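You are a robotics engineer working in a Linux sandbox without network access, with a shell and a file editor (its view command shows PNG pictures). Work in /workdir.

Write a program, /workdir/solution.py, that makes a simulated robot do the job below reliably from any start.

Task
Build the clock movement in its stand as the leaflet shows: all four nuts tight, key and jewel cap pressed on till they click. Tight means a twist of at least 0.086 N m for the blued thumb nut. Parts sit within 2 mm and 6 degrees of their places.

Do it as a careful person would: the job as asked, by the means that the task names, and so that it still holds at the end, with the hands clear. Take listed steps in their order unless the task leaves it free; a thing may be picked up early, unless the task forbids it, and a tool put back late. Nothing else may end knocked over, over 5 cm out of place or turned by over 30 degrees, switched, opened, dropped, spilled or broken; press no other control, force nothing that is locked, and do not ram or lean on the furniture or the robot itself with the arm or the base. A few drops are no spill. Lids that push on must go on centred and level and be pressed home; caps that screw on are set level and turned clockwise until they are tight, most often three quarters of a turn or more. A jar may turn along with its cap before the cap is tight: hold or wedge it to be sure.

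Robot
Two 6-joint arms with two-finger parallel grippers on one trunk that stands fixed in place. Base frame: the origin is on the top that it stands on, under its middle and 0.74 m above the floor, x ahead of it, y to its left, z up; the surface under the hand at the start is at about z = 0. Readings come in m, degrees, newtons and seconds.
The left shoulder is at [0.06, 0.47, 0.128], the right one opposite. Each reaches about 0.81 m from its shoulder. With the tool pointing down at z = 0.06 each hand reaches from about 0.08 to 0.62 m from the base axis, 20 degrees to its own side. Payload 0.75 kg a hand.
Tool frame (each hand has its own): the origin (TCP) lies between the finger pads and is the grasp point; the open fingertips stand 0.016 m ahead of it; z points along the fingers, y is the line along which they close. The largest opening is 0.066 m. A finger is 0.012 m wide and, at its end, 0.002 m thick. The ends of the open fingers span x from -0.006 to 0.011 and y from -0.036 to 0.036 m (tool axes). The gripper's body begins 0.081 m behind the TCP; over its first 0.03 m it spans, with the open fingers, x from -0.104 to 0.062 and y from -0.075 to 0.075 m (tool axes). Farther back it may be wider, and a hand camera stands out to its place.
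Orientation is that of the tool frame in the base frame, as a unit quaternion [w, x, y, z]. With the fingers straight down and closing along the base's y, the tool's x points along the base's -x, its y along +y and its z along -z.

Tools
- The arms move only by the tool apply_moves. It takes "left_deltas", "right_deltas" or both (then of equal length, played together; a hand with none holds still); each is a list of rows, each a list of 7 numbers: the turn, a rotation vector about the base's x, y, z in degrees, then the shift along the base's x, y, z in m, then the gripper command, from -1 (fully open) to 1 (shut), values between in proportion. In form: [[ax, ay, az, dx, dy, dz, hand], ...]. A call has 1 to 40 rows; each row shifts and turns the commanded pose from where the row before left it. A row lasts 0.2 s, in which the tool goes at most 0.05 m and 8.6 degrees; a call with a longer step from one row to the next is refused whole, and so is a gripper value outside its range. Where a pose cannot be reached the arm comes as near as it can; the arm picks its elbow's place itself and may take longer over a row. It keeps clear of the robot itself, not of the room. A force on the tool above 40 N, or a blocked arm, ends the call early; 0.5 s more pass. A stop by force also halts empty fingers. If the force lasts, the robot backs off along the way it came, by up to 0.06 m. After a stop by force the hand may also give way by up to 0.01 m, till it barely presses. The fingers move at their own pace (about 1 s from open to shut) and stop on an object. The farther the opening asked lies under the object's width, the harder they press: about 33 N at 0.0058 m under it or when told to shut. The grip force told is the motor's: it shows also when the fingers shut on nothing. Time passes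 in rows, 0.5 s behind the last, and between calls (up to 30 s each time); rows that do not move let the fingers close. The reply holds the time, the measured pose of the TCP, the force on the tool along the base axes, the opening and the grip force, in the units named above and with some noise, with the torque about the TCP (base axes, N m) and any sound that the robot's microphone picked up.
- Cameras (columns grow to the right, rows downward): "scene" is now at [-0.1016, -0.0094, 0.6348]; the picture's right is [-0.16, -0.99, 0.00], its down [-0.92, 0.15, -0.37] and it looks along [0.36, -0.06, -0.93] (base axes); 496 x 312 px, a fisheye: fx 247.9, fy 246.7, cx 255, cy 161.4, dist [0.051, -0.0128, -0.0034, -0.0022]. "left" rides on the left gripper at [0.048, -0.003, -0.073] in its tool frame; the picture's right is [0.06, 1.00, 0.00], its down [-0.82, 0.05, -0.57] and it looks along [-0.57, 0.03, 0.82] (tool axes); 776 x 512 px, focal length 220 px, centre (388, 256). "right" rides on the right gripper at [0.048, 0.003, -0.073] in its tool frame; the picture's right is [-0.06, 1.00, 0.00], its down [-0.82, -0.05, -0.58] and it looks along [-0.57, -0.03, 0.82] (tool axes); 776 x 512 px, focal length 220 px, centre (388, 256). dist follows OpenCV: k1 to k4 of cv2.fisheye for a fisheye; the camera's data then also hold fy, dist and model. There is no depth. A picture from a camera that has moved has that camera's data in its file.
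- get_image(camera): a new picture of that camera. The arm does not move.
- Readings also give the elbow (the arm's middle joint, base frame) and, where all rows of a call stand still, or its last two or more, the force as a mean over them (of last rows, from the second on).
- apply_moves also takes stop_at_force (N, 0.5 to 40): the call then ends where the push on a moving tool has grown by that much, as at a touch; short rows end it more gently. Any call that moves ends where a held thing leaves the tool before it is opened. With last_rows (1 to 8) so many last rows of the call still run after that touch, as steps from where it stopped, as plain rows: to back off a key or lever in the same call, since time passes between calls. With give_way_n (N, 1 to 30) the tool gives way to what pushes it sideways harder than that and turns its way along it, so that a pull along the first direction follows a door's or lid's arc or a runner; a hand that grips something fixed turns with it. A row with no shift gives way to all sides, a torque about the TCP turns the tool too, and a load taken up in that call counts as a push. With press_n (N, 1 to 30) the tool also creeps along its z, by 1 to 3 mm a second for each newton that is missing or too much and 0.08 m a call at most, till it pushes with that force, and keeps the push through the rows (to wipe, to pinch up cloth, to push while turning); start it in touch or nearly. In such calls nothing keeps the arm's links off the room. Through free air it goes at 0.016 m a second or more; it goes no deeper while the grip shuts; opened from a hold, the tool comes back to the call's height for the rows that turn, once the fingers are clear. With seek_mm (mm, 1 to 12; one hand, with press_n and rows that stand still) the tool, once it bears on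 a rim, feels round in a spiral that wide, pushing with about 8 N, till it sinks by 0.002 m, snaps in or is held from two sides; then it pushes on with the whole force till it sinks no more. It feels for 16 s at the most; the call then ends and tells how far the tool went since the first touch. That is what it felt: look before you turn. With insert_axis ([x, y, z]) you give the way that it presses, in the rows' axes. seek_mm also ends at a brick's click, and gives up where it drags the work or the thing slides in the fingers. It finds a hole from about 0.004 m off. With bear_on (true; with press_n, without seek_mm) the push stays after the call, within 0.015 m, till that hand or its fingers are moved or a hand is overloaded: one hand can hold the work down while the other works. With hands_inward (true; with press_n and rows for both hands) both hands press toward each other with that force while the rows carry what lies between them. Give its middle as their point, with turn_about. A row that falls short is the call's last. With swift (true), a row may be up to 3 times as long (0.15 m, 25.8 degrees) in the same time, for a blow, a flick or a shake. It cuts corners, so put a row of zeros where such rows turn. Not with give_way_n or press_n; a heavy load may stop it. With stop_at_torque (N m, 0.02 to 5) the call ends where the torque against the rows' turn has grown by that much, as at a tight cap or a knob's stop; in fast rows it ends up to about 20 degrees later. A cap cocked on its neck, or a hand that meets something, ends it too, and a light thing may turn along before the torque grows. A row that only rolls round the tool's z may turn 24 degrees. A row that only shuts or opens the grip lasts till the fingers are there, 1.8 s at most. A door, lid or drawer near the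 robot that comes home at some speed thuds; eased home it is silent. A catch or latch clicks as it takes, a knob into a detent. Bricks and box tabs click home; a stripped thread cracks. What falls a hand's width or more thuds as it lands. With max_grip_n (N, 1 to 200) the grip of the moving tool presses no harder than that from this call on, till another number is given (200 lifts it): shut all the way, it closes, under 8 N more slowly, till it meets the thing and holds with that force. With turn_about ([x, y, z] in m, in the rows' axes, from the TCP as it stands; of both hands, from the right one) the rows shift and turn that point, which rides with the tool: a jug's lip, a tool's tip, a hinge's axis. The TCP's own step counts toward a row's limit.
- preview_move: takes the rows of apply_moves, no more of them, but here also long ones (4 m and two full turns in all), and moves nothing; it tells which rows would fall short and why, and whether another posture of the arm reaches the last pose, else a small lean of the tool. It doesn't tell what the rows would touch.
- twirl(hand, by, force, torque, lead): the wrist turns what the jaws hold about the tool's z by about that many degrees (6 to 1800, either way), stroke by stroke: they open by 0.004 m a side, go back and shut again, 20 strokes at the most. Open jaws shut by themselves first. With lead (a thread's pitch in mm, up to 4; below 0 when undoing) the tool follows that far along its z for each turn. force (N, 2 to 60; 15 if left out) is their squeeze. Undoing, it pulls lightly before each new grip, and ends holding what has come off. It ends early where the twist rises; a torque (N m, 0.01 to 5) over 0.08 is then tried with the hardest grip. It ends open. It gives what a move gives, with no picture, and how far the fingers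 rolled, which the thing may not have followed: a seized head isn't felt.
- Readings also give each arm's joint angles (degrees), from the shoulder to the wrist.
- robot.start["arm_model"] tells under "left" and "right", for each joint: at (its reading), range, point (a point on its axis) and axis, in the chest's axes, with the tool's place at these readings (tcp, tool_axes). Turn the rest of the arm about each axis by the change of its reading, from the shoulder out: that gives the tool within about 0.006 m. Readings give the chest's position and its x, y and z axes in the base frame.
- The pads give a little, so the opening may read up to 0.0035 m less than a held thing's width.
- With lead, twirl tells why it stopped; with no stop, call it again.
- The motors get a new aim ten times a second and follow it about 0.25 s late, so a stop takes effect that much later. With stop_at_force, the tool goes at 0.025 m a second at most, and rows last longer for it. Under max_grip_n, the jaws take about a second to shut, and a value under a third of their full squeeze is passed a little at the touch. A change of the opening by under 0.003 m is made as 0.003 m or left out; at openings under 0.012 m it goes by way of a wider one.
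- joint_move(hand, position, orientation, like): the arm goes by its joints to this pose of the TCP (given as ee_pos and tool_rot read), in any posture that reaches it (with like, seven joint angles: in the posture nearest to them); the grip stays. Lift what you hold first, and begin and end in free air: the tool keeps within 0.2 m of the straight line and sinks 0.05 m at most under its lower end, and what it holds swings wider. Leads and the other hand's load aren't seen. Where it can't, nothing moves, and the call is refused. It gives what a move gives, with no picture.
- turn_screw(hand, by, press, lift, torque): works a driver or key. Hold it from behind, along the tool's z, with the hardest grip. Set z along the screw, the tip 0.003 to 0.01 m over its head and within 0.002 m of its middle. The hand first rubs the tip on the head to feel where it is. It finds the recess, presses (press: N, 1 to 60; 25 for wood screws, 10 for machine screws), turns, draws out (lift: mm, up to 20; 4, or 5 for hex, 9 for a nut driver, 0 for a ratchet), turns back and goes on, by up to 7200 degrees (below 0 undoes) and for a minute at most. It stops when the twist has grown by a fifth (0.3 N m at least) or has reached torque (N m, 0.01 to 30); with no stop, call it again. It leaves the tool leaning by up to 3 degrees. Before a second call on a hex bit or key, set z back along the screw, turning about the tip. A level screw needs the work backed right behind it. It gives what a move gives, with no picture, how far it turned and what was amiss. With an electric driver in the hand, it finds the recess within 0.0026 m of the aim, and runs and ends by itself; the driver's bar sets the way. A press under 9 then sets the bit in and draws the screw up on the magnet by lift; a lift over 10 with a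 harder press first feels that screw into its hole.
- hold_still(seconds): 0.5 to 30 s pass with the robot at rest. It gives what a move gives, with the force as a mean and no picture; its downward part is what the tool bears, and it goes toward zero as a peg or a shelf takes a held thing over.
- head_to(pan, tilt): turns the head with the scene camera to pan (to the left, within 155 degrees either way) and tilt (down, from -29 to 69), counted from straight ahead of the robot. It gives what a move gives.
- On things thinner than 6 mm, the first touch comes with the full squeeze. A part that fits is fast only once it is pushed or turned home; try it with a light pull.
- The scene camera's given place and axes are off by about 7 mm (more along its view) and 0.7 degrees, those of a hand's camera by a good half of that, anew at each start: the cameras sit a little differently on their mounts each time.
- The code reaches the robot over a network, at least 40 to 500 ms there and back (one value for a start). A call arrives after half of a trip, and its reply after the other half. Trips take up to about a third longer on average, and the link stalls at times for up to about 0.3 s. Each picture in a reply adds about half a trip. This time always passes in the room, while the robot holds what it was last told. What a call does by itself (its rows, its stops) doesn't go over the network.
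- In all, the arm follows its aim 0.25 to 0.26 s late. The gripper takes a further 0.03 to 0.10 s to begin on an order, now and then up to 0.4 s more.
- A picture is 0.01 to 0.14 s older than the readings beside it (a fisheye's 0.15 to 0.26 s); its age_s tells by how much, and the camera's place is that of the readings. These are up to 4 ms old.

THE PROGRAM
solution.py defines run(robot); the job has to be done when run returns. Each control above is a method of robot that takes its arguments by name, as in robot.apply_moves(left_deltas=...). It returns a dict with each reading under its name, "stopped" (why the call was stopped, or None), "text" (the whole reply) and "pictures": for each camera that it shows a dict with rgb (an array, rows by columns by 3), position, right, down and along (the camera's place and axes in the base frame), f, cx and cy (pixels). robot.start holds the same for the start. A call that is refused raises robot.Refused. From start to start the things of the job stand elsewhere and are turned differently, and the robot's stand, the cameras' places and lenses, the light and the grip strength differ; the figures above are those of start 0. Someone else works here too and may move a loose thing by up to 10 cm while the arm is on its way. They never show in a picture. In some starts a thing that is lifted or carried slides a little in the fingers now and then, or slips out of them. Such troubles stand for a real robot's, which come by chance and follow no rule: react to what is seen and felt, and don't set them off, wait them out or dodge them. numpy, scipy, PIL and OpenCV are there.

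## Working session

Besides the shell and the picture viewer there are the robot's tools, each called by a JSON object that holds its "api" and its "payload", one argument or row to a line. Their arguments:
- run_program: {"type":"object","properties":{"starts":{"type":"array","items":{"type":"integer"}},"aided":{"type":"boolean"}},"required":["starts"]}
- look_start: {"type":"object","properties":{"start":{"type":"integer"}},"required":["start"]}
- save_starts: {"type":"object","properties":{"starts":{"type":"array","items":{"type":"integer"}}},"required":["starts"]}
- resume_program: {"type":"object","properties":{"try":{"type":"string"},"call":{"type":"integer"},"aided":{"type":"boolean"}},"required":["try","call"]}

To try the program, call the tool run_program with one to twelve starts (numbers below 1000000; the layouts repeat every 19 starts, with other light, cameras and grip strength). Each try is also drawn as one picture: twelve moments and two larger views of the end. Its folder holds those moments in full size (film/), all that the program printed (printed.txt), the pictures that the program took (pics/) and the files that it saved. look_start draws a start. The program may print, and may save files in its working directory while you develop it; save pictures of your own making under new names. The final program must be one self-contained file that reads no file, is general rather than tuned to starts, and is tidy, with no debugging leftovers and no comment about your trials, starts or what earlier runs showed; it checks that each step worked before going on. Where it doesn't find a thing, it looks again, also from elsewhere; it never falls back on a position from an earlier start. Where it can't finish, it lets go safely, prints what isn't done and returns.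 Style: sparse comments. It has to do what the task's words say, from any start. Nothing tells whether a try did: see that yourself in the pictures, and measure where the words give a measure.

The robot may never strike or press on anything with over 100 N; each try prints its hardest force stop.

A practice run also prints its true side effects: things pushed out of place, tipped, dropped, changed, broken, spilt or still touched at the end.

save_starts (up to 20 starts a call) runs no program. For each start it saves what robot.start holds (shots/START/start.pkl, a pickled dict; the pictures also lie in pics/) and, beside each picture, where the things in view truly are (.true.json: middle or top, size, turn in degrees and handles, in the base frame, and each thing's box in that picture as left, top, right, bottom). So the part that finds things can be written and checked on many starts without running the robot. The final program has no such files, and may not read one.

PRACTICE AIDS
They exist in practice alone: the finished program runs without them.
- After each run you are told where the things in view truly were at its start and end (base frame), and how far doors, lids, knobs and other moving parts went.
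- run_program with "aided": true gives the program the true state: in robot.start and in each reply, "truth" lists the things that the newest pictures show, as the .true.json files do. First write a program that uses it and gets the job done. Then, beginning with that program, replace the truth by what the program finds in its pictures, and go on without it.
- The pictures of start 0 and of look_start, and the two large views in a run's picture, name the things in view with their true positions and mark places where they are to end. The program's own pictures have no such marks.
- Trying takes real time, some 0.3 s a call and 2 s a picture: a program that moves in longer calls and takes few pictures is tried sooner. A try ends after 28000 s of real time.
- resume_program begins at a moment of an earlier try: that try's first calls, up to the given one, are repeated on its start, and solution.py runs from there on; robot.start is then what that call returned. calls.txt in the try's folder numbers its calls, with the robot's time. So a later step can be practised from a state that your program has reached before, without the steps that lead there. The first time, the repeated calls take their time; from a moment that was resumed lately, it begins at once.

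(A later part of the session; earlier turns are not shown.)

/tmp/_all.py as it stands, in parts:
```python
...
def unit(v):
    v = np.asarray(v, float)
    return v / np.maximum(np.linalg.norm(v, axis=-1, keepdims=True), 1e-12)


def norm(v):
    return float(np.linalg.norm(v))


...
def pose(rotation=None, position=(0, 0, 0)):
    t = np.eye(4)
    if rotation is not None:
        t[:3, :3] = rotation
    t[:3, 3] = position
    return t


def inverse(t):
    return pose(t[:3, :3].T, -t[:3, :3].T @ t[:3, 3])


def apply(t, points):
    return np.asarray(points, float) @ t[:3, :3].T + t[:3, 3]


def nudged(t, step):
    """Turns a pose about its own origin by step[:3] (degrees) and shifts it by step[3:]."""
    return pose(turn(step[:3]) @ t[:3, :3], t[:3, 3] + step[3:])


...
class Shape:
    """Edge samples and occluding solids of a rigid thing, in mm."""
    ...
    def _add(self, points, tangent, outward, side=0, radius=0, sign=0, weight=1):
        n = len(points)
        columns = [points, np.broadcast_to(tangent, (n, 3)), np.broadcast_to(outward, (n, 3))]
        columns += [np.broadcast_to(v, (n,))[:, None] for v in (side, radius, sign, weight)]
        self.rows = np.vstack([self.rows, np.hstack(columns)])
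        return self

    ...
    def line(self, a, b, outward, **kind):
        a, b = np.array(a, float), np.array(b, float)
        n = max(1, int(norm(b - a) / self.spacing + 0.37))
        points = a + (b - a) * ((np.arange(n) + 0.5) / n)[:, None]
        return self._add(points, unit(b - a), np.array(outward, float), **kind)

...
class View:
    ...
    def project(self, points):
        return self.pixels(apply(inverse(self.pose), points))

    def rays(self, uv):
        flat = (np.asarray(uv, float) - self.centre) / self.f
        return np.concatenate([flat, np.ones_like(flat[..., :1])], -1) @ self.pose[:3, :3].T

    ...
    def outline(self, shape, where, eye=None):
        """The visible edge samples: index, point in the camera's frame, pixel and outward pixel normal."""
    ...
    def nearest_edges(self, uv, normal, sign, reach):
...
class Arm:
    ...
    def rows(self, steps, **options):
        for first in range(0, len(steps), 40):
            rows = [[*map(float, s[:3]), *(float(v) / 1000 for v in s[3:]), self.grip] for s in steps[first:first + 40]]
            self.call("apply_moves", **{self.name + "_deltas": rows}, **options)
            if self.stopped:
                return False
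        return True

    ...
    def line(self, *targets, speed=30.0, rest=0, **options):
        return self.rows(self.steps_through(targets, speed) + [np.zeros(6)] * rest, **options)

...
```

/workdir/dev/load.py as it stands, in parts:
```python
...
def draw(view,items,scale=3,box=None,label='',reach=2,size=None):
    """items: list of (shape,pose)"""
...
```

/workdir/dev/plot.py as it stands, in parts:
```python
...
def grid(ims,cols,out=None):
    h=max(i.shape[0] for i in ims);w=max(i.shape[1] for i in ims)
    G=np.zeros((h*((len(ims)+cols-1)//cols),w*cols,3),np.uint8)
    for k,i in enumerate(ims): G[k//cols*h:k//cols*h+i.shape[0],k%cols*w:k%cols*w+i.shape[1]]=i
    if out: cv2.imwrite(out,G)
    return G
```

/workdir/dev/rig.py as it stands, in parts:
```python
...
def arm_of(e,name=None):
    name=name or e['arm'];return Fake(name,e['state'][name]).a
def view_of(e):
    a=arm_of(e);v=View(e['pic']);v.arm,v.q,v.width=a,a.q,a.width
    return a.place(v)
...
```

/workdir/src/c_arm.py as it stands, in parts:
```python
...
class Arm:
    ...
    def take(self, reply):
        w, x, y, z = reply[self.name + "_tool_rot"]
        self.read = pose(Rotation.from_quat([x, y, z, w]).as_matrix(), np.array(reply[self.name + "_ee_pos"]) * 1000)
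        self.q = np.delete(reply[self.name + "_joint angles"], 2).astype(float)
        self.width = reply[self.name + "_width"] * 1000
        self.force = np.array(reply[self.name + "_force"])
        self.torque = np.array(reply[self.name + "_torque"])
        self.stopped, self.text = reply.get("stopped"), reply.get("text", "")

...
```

{"api": "run_program", "payload": {
  "starts": [0]
}}

```text
start 0: the program ran to its end; ended at 638 s after 361 calls; force stops 1, the hardest at 40 N; side effects: none; picture: runs/007_start0/film.png
truly, at the start (base frame, m): spring barrel middle [0.487, 0.16, 0.01], turned 86.0 degrees; large clock wheel middle [0.081, 0.137, 0.019], turned 92.0 degrees; medium clock wheel middle [0.212, 0.08, 0.019], turned -45.0 degrees; small clock wheel middle [0.243, 0.143, 0.027], turned -128.0 degrees; escape wheel middle [0.115, 0.019, 0.019], turned -104.0 degrees; pallet anchor middle [0.247, 0.266, 0.027], turned -11.0 degrees; brass pillar middle [0.362, -0.071, 0.019], turned 58.0 degrees; brass pillar middle [0.385, -0.147, 0.019], turned -130.0 degrees; brass pillar middle [0.215, -0.227, 0.019], turned -177.0 degrees; straight bridge middle [0.454, 0.028, 0.02], turned -92.0 degrees; cross bridge middle [0.451, -0.069, 0.021], turned -92.0 degrees; ratchet wheel middle [0.361, 0.172, 0.012], turned 174.0 degrees; balance wheel middle [0.473, 0.326, 0.005], turned 71.0 degrees; blued thumb nut middle [0.286, -0.208, 0.014], turned 103.0 degrees; blued thumb nut middle [0.287, -0.268, 0.014], turned 71.0 degrees; blued thumb nut middle [0.323, -0.23, 0.014], turned 120.0 degrees
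truly, at the end (base frame, m): spring barrel middle [0.487, 0.16, 0.01], turned 86.0 degrees; large clock wheel middle [0.081, 0.137, 0.019], turned 92.0 degrees; medium clock wheel middle [0.212, 0.08, 0.019], turned -45.0 degrees; small clock wheel middle [0.243, 0.143, 0.027], turned -128.0 degrees; escape wheel middle [0.115, 0.019, 0.019], turned -104.0 degrees; brass pillar middle [0.362, -0.071, 0.019], turned 58.0 degrees; brass pillar middle [0.385, -0.147, 0.019], turned -130.0 degrees; brass pillar middle [0.165, -0.141, 0.019], turned -171.0 degrees; brass pillar middle [0.215, -0.227, 0.019], turned -177.0 degrees; straight bridge middle [0.454, 0.028, 0.02], turned -92.0 degrees; cross bridge middle [0.451, -0.069, 0.021], turned -92.0 degrees; ratchet wheel middle [0.361, 0.172, 0.012], turned 174.0 degrees; balance wheel middle [0.473, 0.326, 0.005], turned 71.0 degrees; blued thumb nut middle [0.109, -0.221, 0.006], turned -142.0 degrees; blued thumb nut middle [0.286, -0.208, 0.014], turned 103.0 degrees; blued thumb nut middle [0.287, -0.268, 0.014], turned 71.0 degrees
left 66 66.0 11.7
left 50 50.0 13.6
left 36 36.0 15.3
left 24 24.0 17.1
left 12 12.0 18.9
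left 6 6.0 20.5
left 0 0.0 22.2
left 66 66.0 24.6
right 66 66.0 34.8
right 50 50.0 36.5
right 36 36.0 38.3
right 24 24.0 40.0
right 12 12.0 42.4
right 6 6.0 44.1
right 0 0.0 45.9
right 66 65.60000000000001 48.3
90 0 True None [ -1.75  -1.46  -4.87 -22.29 -18.51  13.11]
90 1 False None [  2.52   1.01  -3.79 -21.48 -38.1  -38.92]
45 0 True None [-0.48 -0.53 -0.38 -0.29 -3.29  3.08]
45 1 True None [  3.48   2.08  -1.99 -14.75 -12.23 -32.44]
0 0 True None [-0.06 -0.27 -0.2   1.1  -1.95  3.09]
0 1 True None [  2.7    3.7   -2.   -25.55 -15.78 -34.8 ]
135 0 True None [-2.5   0.53  0.71 -0.24 -5.8  15.3 ]
135 1 True None [  3.12  -0.37  -1.21   0.58   1.82 -17.32]
180 0 True None [-0.13 -0.4  -0.23  0.37 -2.94  3.08]
180 1 True None [  3.14   3.56  -0.86 -14.64  -8.89 -32.88]
-60 0 True None [-0.09 -0.25 -0.11  0.47 -0.65  2.78]
-60 1 True None [ 0.58  0.48 -0.14 -4.23 -3.16 -5.65]
```

```bash
cd /workdir; cat > dev/t1.py <<'E'
import sys;sys.path.insert(0,'/workdir/dev')
from rig import *
out=pickle.load(open('runs/007_start0/out.pkl','rb'))
for m in 'ABCD':
    tr=np.array([t for k,T,t in out if k==m])
    print(m,'lateral\n',np.hypot(tr[...,3],tr[...,4]),'\n z\n',tr[...,5].round(1)[:3],'rot',np.linalg.norm(tr[:,5,:3],axis=1))
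log=pickle.load(open('runs/007_start0/log.pkl','rb'))
grid([cv2.convertScaleAbs(e['pic']['rgb'][100:,130:646,::-1],alpha=1.6) for e in log[16:]],3,'v/a.png')
E
python dev/t1.py; grep -n -i "force\|stop" runs/007_start0/calls.txt | head -5; head -c 600 runs/007_start0/calls.txt
```

```text
A lateral
 [[0.81 1.01 0.32 1.4  0.96 2.64 2.45 2.86 2.1 ]
 [0.89 1.34 0.28 0.53 0.73 0.59 0.34 0.31 0.73]
 [0.3  0.6  0.23 1.11 0.93 0.14 0.07 0.47 0.56]
 [1.2  0.31 0.85 0.75 0.85 0.54 0.35 0.22 0.23]
 [0.96 0.78 1.14 0.92 0.26 0.13 1.15 1.23 1.1 ]
 [0.07 0.18 0.45 0.28 0.19 1.68 1.57 1.3  1.64]] 
 z
 [[ 8.6  5.6  5.4  4.4 -0.8 -1.8 -2.2 -4.1 -6.7]
 [ 6.2  4.6  4.7  3.2  2.3  0.7 -1.5 -3.9 -7.3]
 [ 8.6  4.6  2.8 -0.2 -0.4 -0.7 -1.  -3.6 -6.5]] rot [0.34 0.17 0.19 0.24 0.38 0.42]
B lateral
 [[0.71 0.57 0.32 0.51 0.66 0.26 0.27 0.29 0.18]
 [0.56 0.81 0.45 0.68 0.53 0.66 0.58 0.77 0.62]
 [1.46 0.7  1.14 1.49 0.66 0.72 0.5  0.27 0.23]
 [0.37 0.5  0.28 0.37 1.01 0.63 0.63 0.28 0.86]
 [0.05 0.88 0.97 0.42 0.3  0.13 0.3  0.14 0.38]
 [0.66 1.72 1.24 1.26 0.4  0.15 0.34 0.13 0.1 ]] 
 z
 [[-0.7 -0.3 -1.7  0.6 -1.3  0.5 -0.5 -3.9 -5.8]
 [-1.5  0.1 -1.2  0.5 -2.   1.1 -1.9 -2.6 -6.6]
 [ 4.1  6.9 -0.2 -0.1 -3.5  0.  -2.6 -4.1 -5.2]] rot [0.21 0.2  0.35 0.38 0.23 0.11]
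C lateral
 [[2.02 0.71 0.59 0.41 0.25 0.32 0.74 1.08 1.45]
 [1.62 0.84 0.51 0.76 0.46 0.48 0.92 1.15 1.43]
 [2.15 0.89 0.44 0.82 0.34 0.2  0.42 1.12 0.79]
 [1.8  1.11 0.81 0.3  0.88 0.8  1.37 1.72 0.9 ]
 [0.21 0.82 0.63 0.61 0.87 0.7  0.82 0.68 0.95]
 [2.49 1.06 0.45 0.54 0.31 0.32 1.08 0.99 0.94]] 
 z
 [[-3.8 -2.5 -1.6 -0.8 -0.3  0.5  0.9 -0.1 -1.7]
 [-3.7 -2.4 -1.9  0.9 -3.2  0.8  1.2 -0.3 -1.9]
 [ 1.9  3.8  2.1  2.   1.1 -0.5 -0.4 -2.1 -5. ]] rot [0.38 0.31 0.14 0.03 0.05 0.19]
D lateral
 [[1.1  0.49 0.79 0.4  0.24 0.69 0.29 0.53 0.52]
 [0.81 0.57 0.14 0.59 0.93 0.5  0.68 0.61 0.73]
 [2.12 1.83 0.68 0.47 0.42 0.5  0.68 0.71 0.27]
 [0.33 0.57 0.63 0.66 0.73 0.68 0.85 0.76 0.59]
 [0.48 0.23 0.32 0.2  0.29 0.61 0.56 0.18 0.43]
 [0.19 0.63 0.32 0.35 0.25 0.44 0.24 0.23 0.32]] 
 z
 [[ 8.3  6.8  3.3  3.2  3.   0.7 -0.7 -2.6 -5.7]
 [ 7.9  7.   5.   2.8  1.3  1.3  1.2 -1.1 -3.4]
 [ 7.7  5.5  2.5  2.2  2.   1.  -1.1 -3.5 -4.7]] rot [0.96 1.22 0.79 0.81 0.3  0.99]
1 4.3 s apply_moves
2 8.4 s apply_moves
3 10.6 s apply_moves
4 11.7 s apply_moves
5 12.1 s get_image
6 13.6 s apply_moves
7 13.9 s get_image
8 15.3 s apply_moves
9 15.7 s get_image
10 17.1 s apply_moves
11 17.5 s get_image
12 18.9 s apply_moves
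13 19.3 s get_image
14 20.5 s apply_moves
15 20.8 s get_image
16 22.2 s apply_moves
17 22.6 s get_image
18 24.6 s apply_moves
19 25.0 s get_image
20 27.0 s apply_moves
21 28.6 s apply_moves
22 31.8 s apply_moves
23 33.7 s apply_moves
24 34.8 s apply_moves
25 35.1 s get_image
26 36.5 s apply_moves
27 36.9 s get_image
28 38.3 s apply_moves
29 38.6 s get_i
```

View /workdir/v/a.png

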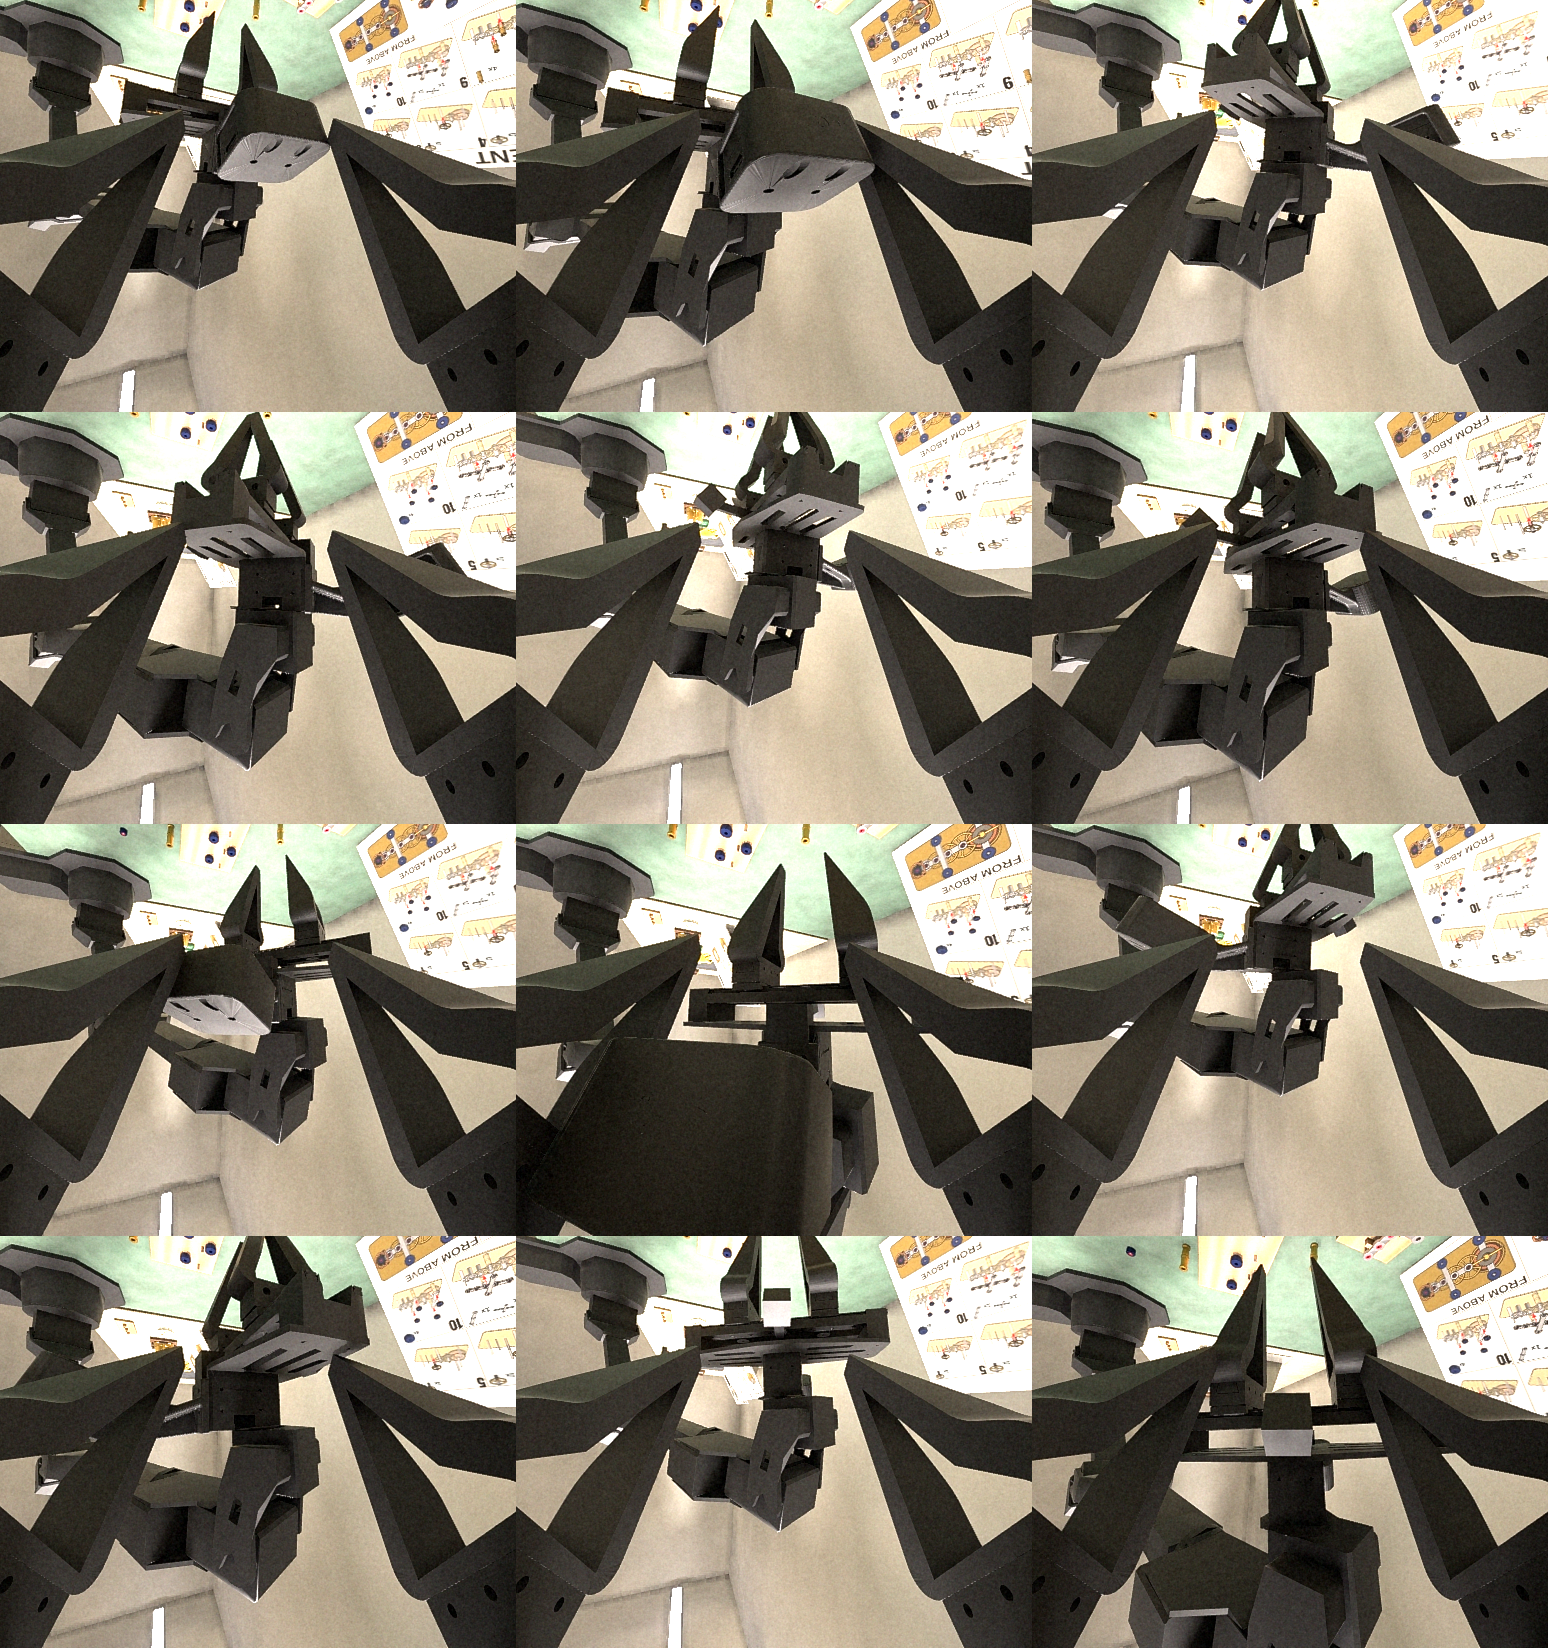

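```bash
cd /workdir; cat > dev/t1.py <<'E'
import sys;sys.path.insert(0,'/workdir/dev')
from rig import *
log=pickle.load(open('runs/007_start0/log.pkl','rb'))
def ticks(im,box,s,step):
    for x in range(box[0]//step*step+step,box[2],step):
        X=int((x-box[0]+.5)*s);cv2.line(im,(X,0),(X,8),(0,0,255));cv2.putText(im,str(x),(X-12,20),0,.4,(0,0,255))
    for y in range(box[1]//step*step+step,box[3],step):
        Y=int((y-box[1]+.5)*s);cv2.line(im,(0,Y),(8,Y),(0,0,255));cv2.putText(im,str(y),(10,Y+4),0,.4,(0,0,255))
    return im
def crop(e,box,s,step=20):
    im=e['pic']['rgb'][box[1]:box[3],box[0]:box[2],::-1];im=(255*(im/255.)**.55).astype(np.uint8)
    return ticks(cv2.resize(im,None,fx=s,fy=s,interpolation=cv2.INTER_CUBIC),box,s,step)
grid([crop(log[i],(0,150,776,512),1,50) for i in (8,10,12,14)]+[crop(log[i],(290,180,484,270),4) for i in (8,10,12,14)],2,'v/a.png')
E
python dev/t1.py
```

```text
(no output)
```

View /workdir/v/a.png

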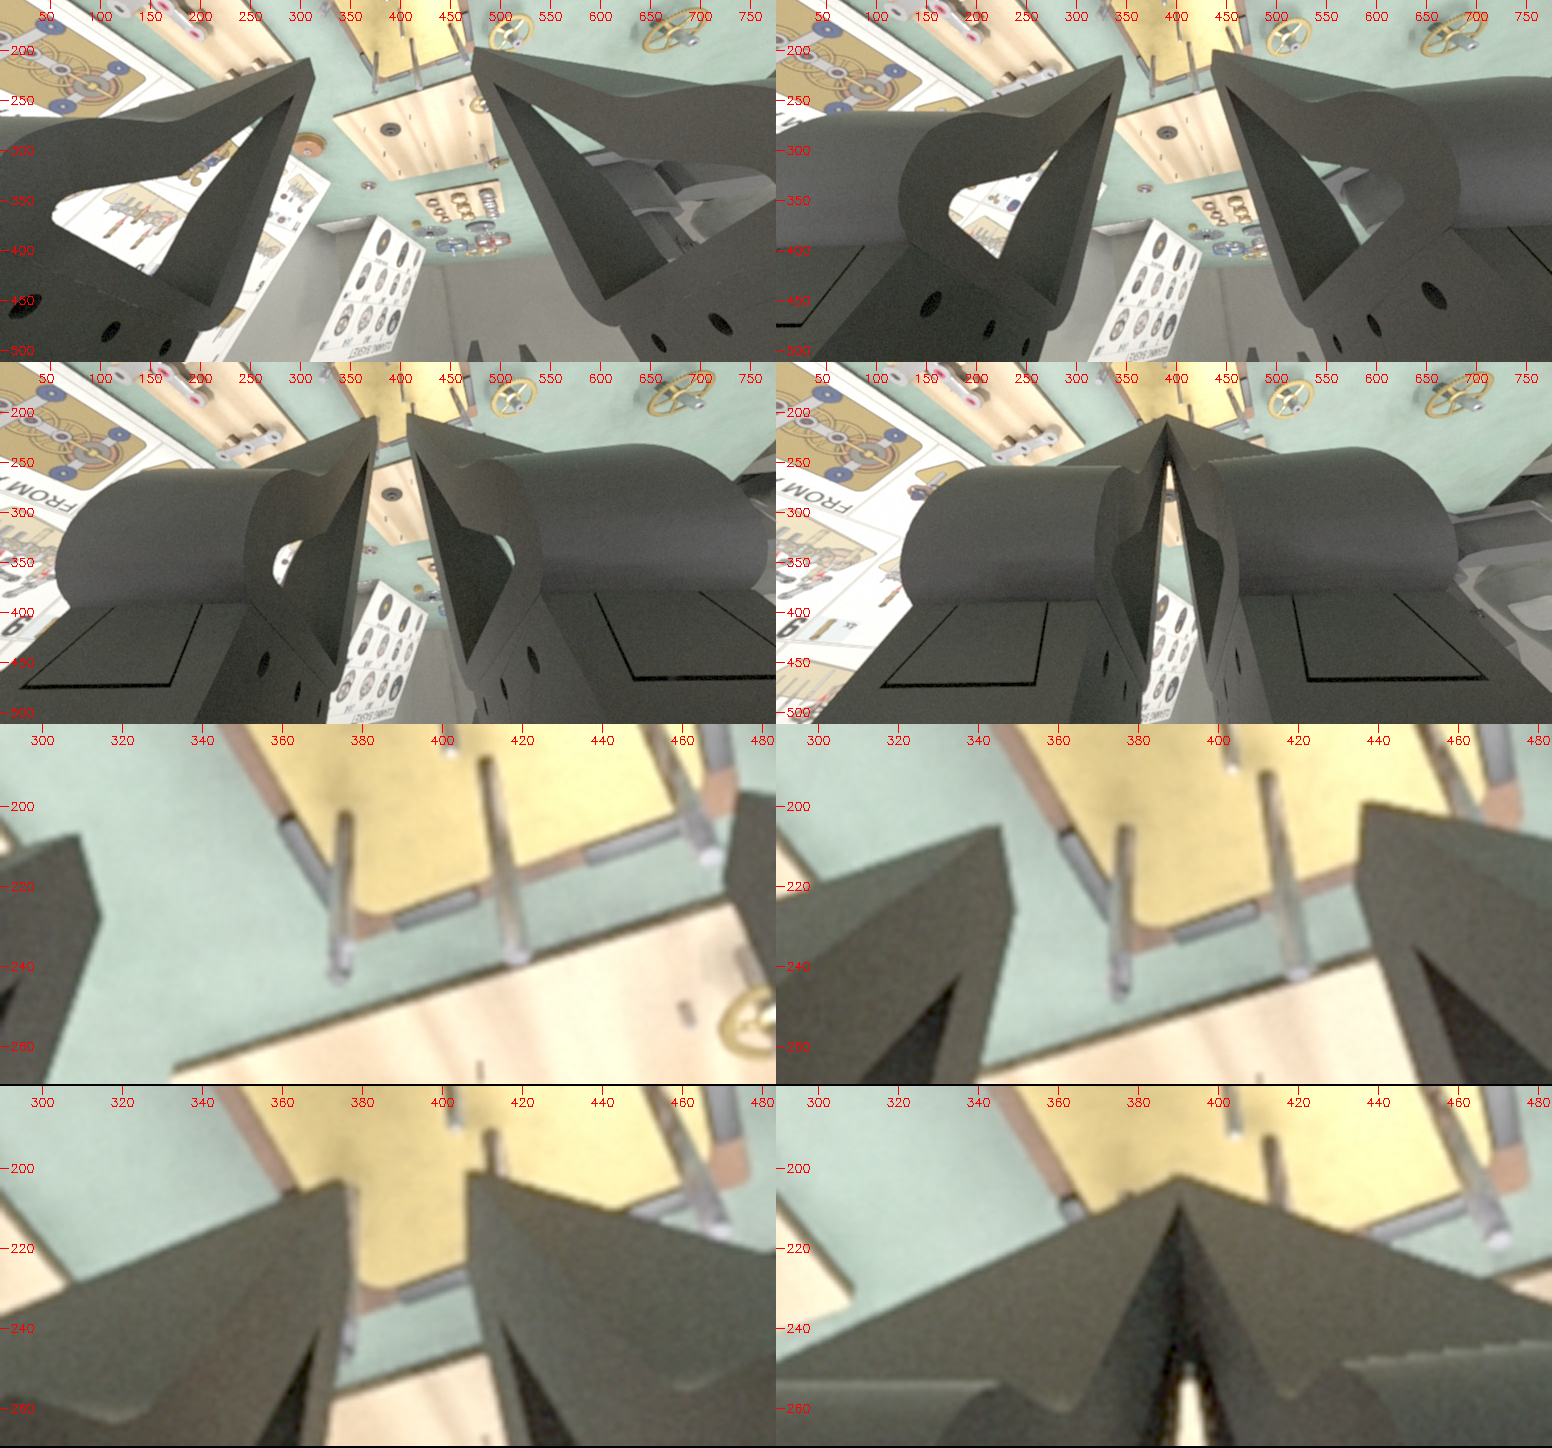

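```bash
cd /workdir; cat > dev/t1.py <<'E'
import sys;sys.path.insert(0,'/workdir/dev')
from rig import *
log=pickle.load(open('runs/007_start0/log.pkl','rb'))
a=arm_of(log[8]);v=view_of(log[8]);v.pose=a.lens
print(a.lens)
def tri(obs):
    A=[];b=[]
    for (w,s,u,r) in obs:
        d=unit(v.rays([u,r]));o=v.pose[:3,3];P=np.eye(3)-np.outer(d,d)
        A.append(P@np.diag([1,s,1]));b.append(P@(o-[0,s*w/2,0]))
    A=np.vstack(A);b=np.concatenate(b);x=np.linalg.lstsq(A,b,rcond=None)[0];return x,np.abs(A@x-b).max()
print('A',tri([(66,-1,309,207),(66,1,473.5,196),(36,-1,345.5,204.5),(36,1,436.5,199)]))
print('B',tri([(66,-1,314.5,227.5),(66,1,470.5,218),(36,-1,349.5,226),(36,1,434.5,220)]))
print('hole tip',tri([(66,-1,294,245),(66,1,493,232),(36,-1,335.5,242),(36,1,449,235)]))
print('hole base',tri([(66,-1,210,457),(66,1,604,449),(36,-1,279,455),(36,1,527,450)]))
print('inner far',tri([(66,-1,228,463),(66,1,586,455),(36,-1,297,465),(36,1,510,458)]))
print('knee',tri([(66,-1,165,271),(66,1,612,246),(36,-1,255,266),(36,1,530,251)]))
print('hole knee',tri([(66,-1,188,322),(66,1,600,302),(36,-1,265,317),(36,1,520,308)]))
E
python dev/t1.py
```

```text
[[ -0.07  -0.82  -0.57  41.5 ]
 [  1.    -0.05  -0.04   1.93]
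 [  0.    -0.57   0.82 -69.46]
 [  0.     0.     0.     1.  ]]
A (array([ 7.35,  0.93, 17.87]), np.float64(0.8516653715841485))
B (array([-1.35,  0.34, 15.83]), np.float64(0.7782641063480971))
hole tip (array([ 1.44,  2.27, -1.97]), np.float64(0.6750858014116856))
hole base (array([-18.91,   8.08, -55.41]), np.float64(0.613573961223342))
inner far (array([-19.81,   4.2 , -56.4 ]), np.float64(0.8552504607399891))
knee (array([ 19.3 ,   5.63, -38.73]), np.float64(0.5428618535989713))
hole knee (array([  8.75,   6.1 , -41.5 ]), np.float64(0.35858569795201944))
```

```bash
cd /workdir; cat > dev/c3.py <<'E'
import sys;sys.path.insert(0,'/workdir/dev')
from rig import *
log=pickle.load(open('runs/007_start0/log.pkl','rb'))
def build(g,w):
    s=Shape(1.5)
    for k in(-1,1):
        P=lambda x,y,z:(x,k*(w/2+y),z)
        A=P(g['ax'],g['ay'],g['az']);B=P(g['bx'],g['by'],g['bz'])
        f=lambda a,b,t0,t1,n,out:[s._add(np.array([np.array(a)+(np.array(b)-a)*t]),unit(np.array(b)-a),np.array(out,float),sign=-1) for t in np.linspace(t0,t1,n)]
        f(A,B,.1,.9,10,(0,-k,0))
        f(B,P(g['dx'],g['dy'],-50),.03,.95,30,(0,-k,0))
        f(P(g['ox'],g['oy'],g['az']),P(g['ex'],g['ey'],-20),.04,.95,25,(1,0,0))
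    return s
g=dict(ax=7.3,ay=.6,az=16.5,bx=-1.4,by=.4,bz=16,dx=-18.2,dy=3.9,ox=7.3,oy=2,ex=15,ey=16)
E=[e for e in log[:16] if e['state'][e['arm']]['width']>20]
views=[view_of(e) for e in E]
L0={e['arm']:arm_of(e).lens for e in E};keys=list(g);g0=np.array([g[k] for k in keys])
x=np.r_[g0,np.zeros(12)]
def lens(x,h): return nudged(L0[h],x[-12:-6] if h=='right' else x[-6:])
for reach in (12,8,5,3,2,1.5,1.5):
    obs=[]
    for e,v in zip(E,views):
        v.pose=lens(x,e['arm']);S=build(dict(zip(keys,x)),v.width);keep,_,uv,n,wt=v.outline(S,np.eye(4));off,cl=v.nearest_edges(uv,n,S.rows[keep,11],reach)
        obs.append((keep,uv+n*off[:,None],n,cl))
    def res(x):
        r=[]
        for e,v,(keep,uv,n,cl) in zip(E,views,obs):
            v.pose=lens(x,e['arm']);r.append(((v.project(build(dict(zip(keys,x)),v.width).rows[keep,:3])-uv)*n).sum(1)*cl)
        return np.r_[np.concatenate(r),(x[:-12]-g0)/15,x[-12:]/np.tile([.5,.5,3,2,2,2],2)]
    s=least_squares(res,x,loss='soft_l1',f_scale=.3,max_nfev=6);x=s.x
print({k:round(v,2) for k,v in zip(keys,x)},x[-12:],np.median(np.abs(s.fun)))
for h in L0: print(h,gap(lens(x,h),LENS[1 if h=='right' else -1]))
ims=[]
for i in (0,3,5,8):
    v=views[i];v.pose=lens(x,E[i]['arm']);ims.append(draw(v,[(build(dict(zip(keys,x)),v.width),np.eye(4))],box=(150,170,630,440),scale=1.6))
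grid(ims,2,'v/a.png')
E
python dev/c3.py
```

```text
{'ax': np.float64(7.33), 'ay': np.float64(0.12), 'az': np.float64(15.46), 'bx': np.float64(-1.55), 'by': np.float64(-0.0), 'bz': np.float64(15.19), 'dx': np.float64(-25.24), 'dy': np.float64(6.62), 'ox': np.float64(8.21), 'oy': np.float64(1.65), 'ex': np.float64(15.39), 'ey': np.float64(17.27)} [ 0.17 -0.04  0.11  0.05 -0.31 -0.19 -0.27  0.04  0.13 -0.    0.22  0.18] 0.06895331850997116
left [-0.21  0.24 -0.11  0.82  0.05 -1.12]
right [ 0.3   0.02  0.43 -6.15 -1.63  3.65]
```

View /workdir/v/a.png

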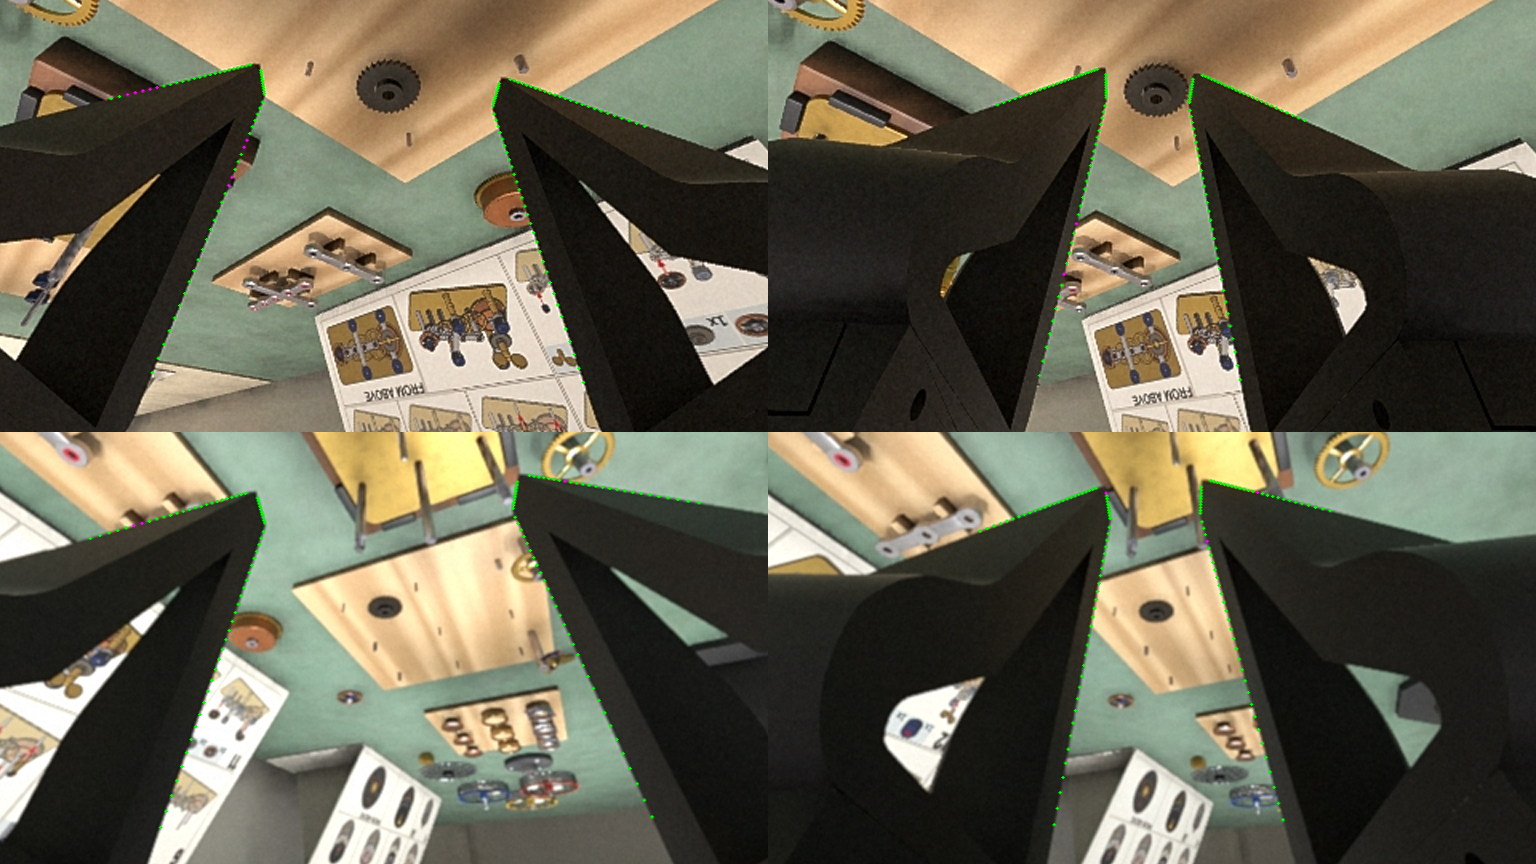

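```bash
cd /workdir; cat > dev/old.py <<'E'
from rig import *
from ex import R_of
ERR={'right':np.array([0.85,0.38,-0.85,-2.78,1.11,2.94,0.06,-0.29,0.19,-0.95,2.92,6.75]),'left':np.array([-1.3,-0.14,0.2,1.45,1.84,1.6,0.2,0.1,-0.22,-0.12,0.06,-1.54])}
def old_views(path='/workdir/runs/005_start0/log.pkl'):
    st,log=pickle.load(open(path,'rb'));out=[]
    for l in log:
        if l[0]!='pic': continue
        h=l[1];r=l[4]
        out.append(dict(arm=h,pic=l[3],truth=l[5],tag=l[2],state={h:dict(q=np.delete(r[h+'_joint angles'],2).astype(float),width=r[h+'_width']*1000,errors=ERR[h])}))
    return out
def zoom(v,P,r,size=380,label='',gamma=.8):
    c=v.project(np.array(P,float));d=apply(inverse(v.pose),P)[2];R=r*v.f/d;s=size/(2*R)
    M=np.array([[s,0,-(c[0]-R)*s],[0,s,-(c[1]-R)*s]]);im=cv2.warpAffine(v.rgb[...,::-1].copy(),M,(size,size),flags=cv2.INTER_CUBIC)
    im=(255*(im/255.)**gamma).astype(np.uint8);cv2.putText(im,label,(3,14),0,0.5,(0,0,255));return im
E
cat > dev/t1.py <<'E'
import sys;sys.path.insert(0,'/workdir/dev')
from old import *
E=old_views()
T=[((487,160,10),range(57,61),34),((81,137,19),range(61,65),30),((212,80,19),range(65,69),28),((243,143,27),range(69,73),28)]
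grid([zoom(view_of(E[i]),P,r,label=str(i)) for P,I,r in T for i in I],4,'v/a.png')
E
python dev/t1.py
```

```text
(no output)
```

View /workdir/v/a.png

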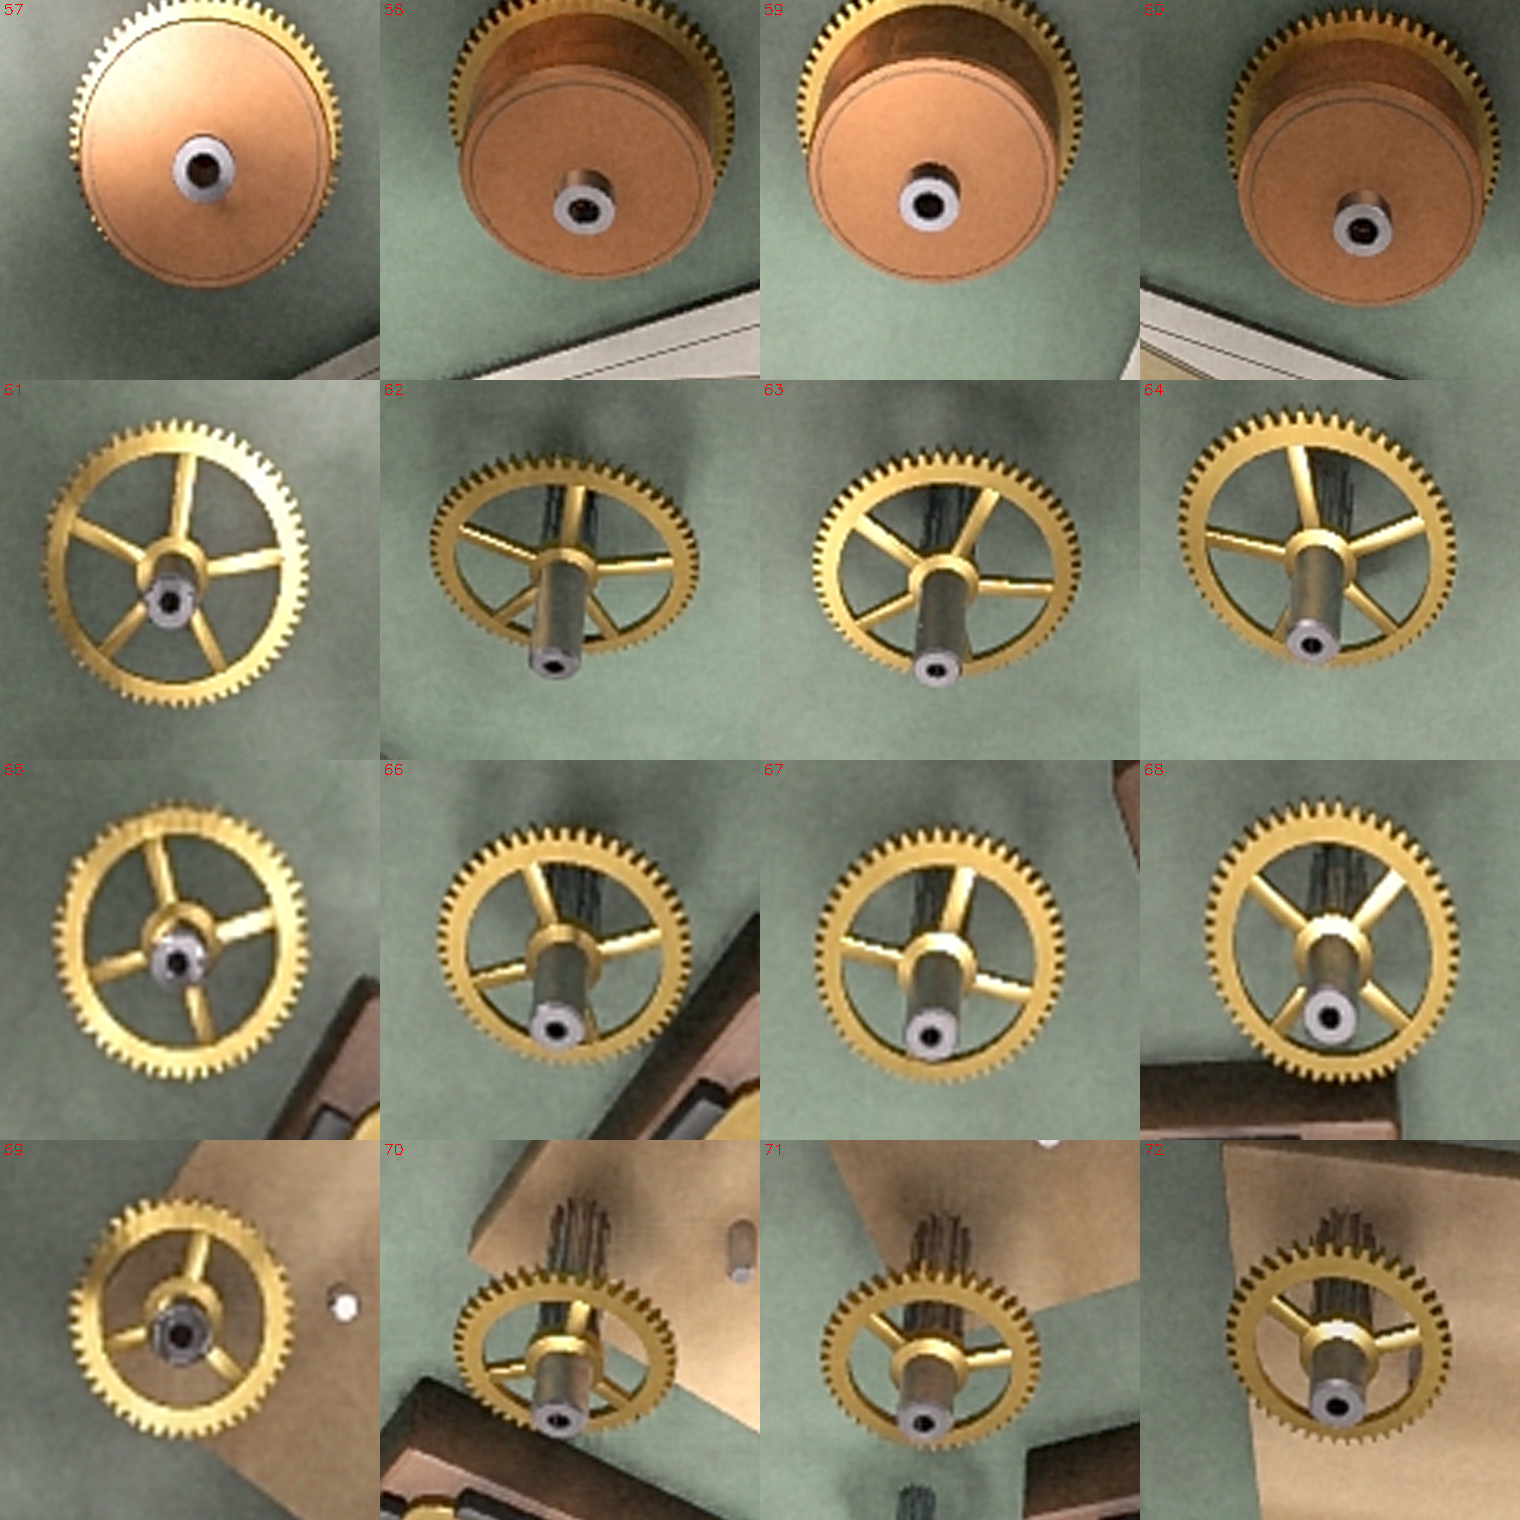

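```bash
cd /workdir; cat > dev/t1.py <<'E'
import sys;sys.path.insert(0,'/workdir/dev')
from old import *
E=old_views()
for i in (83,101,104):print([(t['name'],t['centre'],t['size']) for t in E[i]['truth'] if t['name'] in('brass pillar','blued thumb nut','winding key','jewel cap')])
T=[((115,19,19),range(73,77),24),((247,266,27),range(77,80),26),((362,-71,19),range(80,84),24),((361,172,12),range(90,94),20),((473,326,5),range(94,98),22),((286,-208,14),range(98,102),16)]
grid([zoom(view_of(E[i]),P,r,300,label=str(i)) for P,I,r in T for i in I],5,'v/a.png')
E
python dev/t1.py
```

```text
[('brass pillar', [0.362, -0.071, 0.019], [0.011, 0.011, 0.038]), ('brass pillar', [0.165, -0.141, 0.019], [0.011, 0.011, 0.038]), ('winding key', [0.237, 0.342, 0.006], [0.044, 0.01, 0.031])]
[('brass pillar', [0.362, -0.071, 0.019], [0.011, 0.011, 0.038]), ('brass pillar', [0.385, -0.147, 0.019], [0.011, 0.011, 0.038]), ('brass pillar', [0.215, -0.227, 0.019], [0.011, 0.011, 0.038]), ('blued thumb nut', [0.109, -0.221, 0.006], [0.019, 0.019, 0.011]), ('blued thumb nut', [0.286, -0.208, 0.014], [0.019, 0.019, 0.011]), ('blued thumb nut', [0.323, -0.23, 0.014], [0.019, 0.019, 0.011])]
[('brass pillar', [0.362, -0.071, 0.019], [0.011, 0.011, 0.038]), ('brass pillar', [0.385, -0.147, 0.019], [0.011, 0.011, 0.038]), ('brass pillar', [0.215, -0.227, 0.019], [0.011, 0.011, 0.038]), ('blued thumb nut', [0.109, -0.221, 0.006], [0.019, 0.019, 0.011]), ('blued thumb nut', [0.286, -0.208, 0.014], [0.019, 0.019, 0.011]), ('blued thumb nut', [0.323, -0.23, 0.014], [0.019, 0.019, 0.011])]
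```

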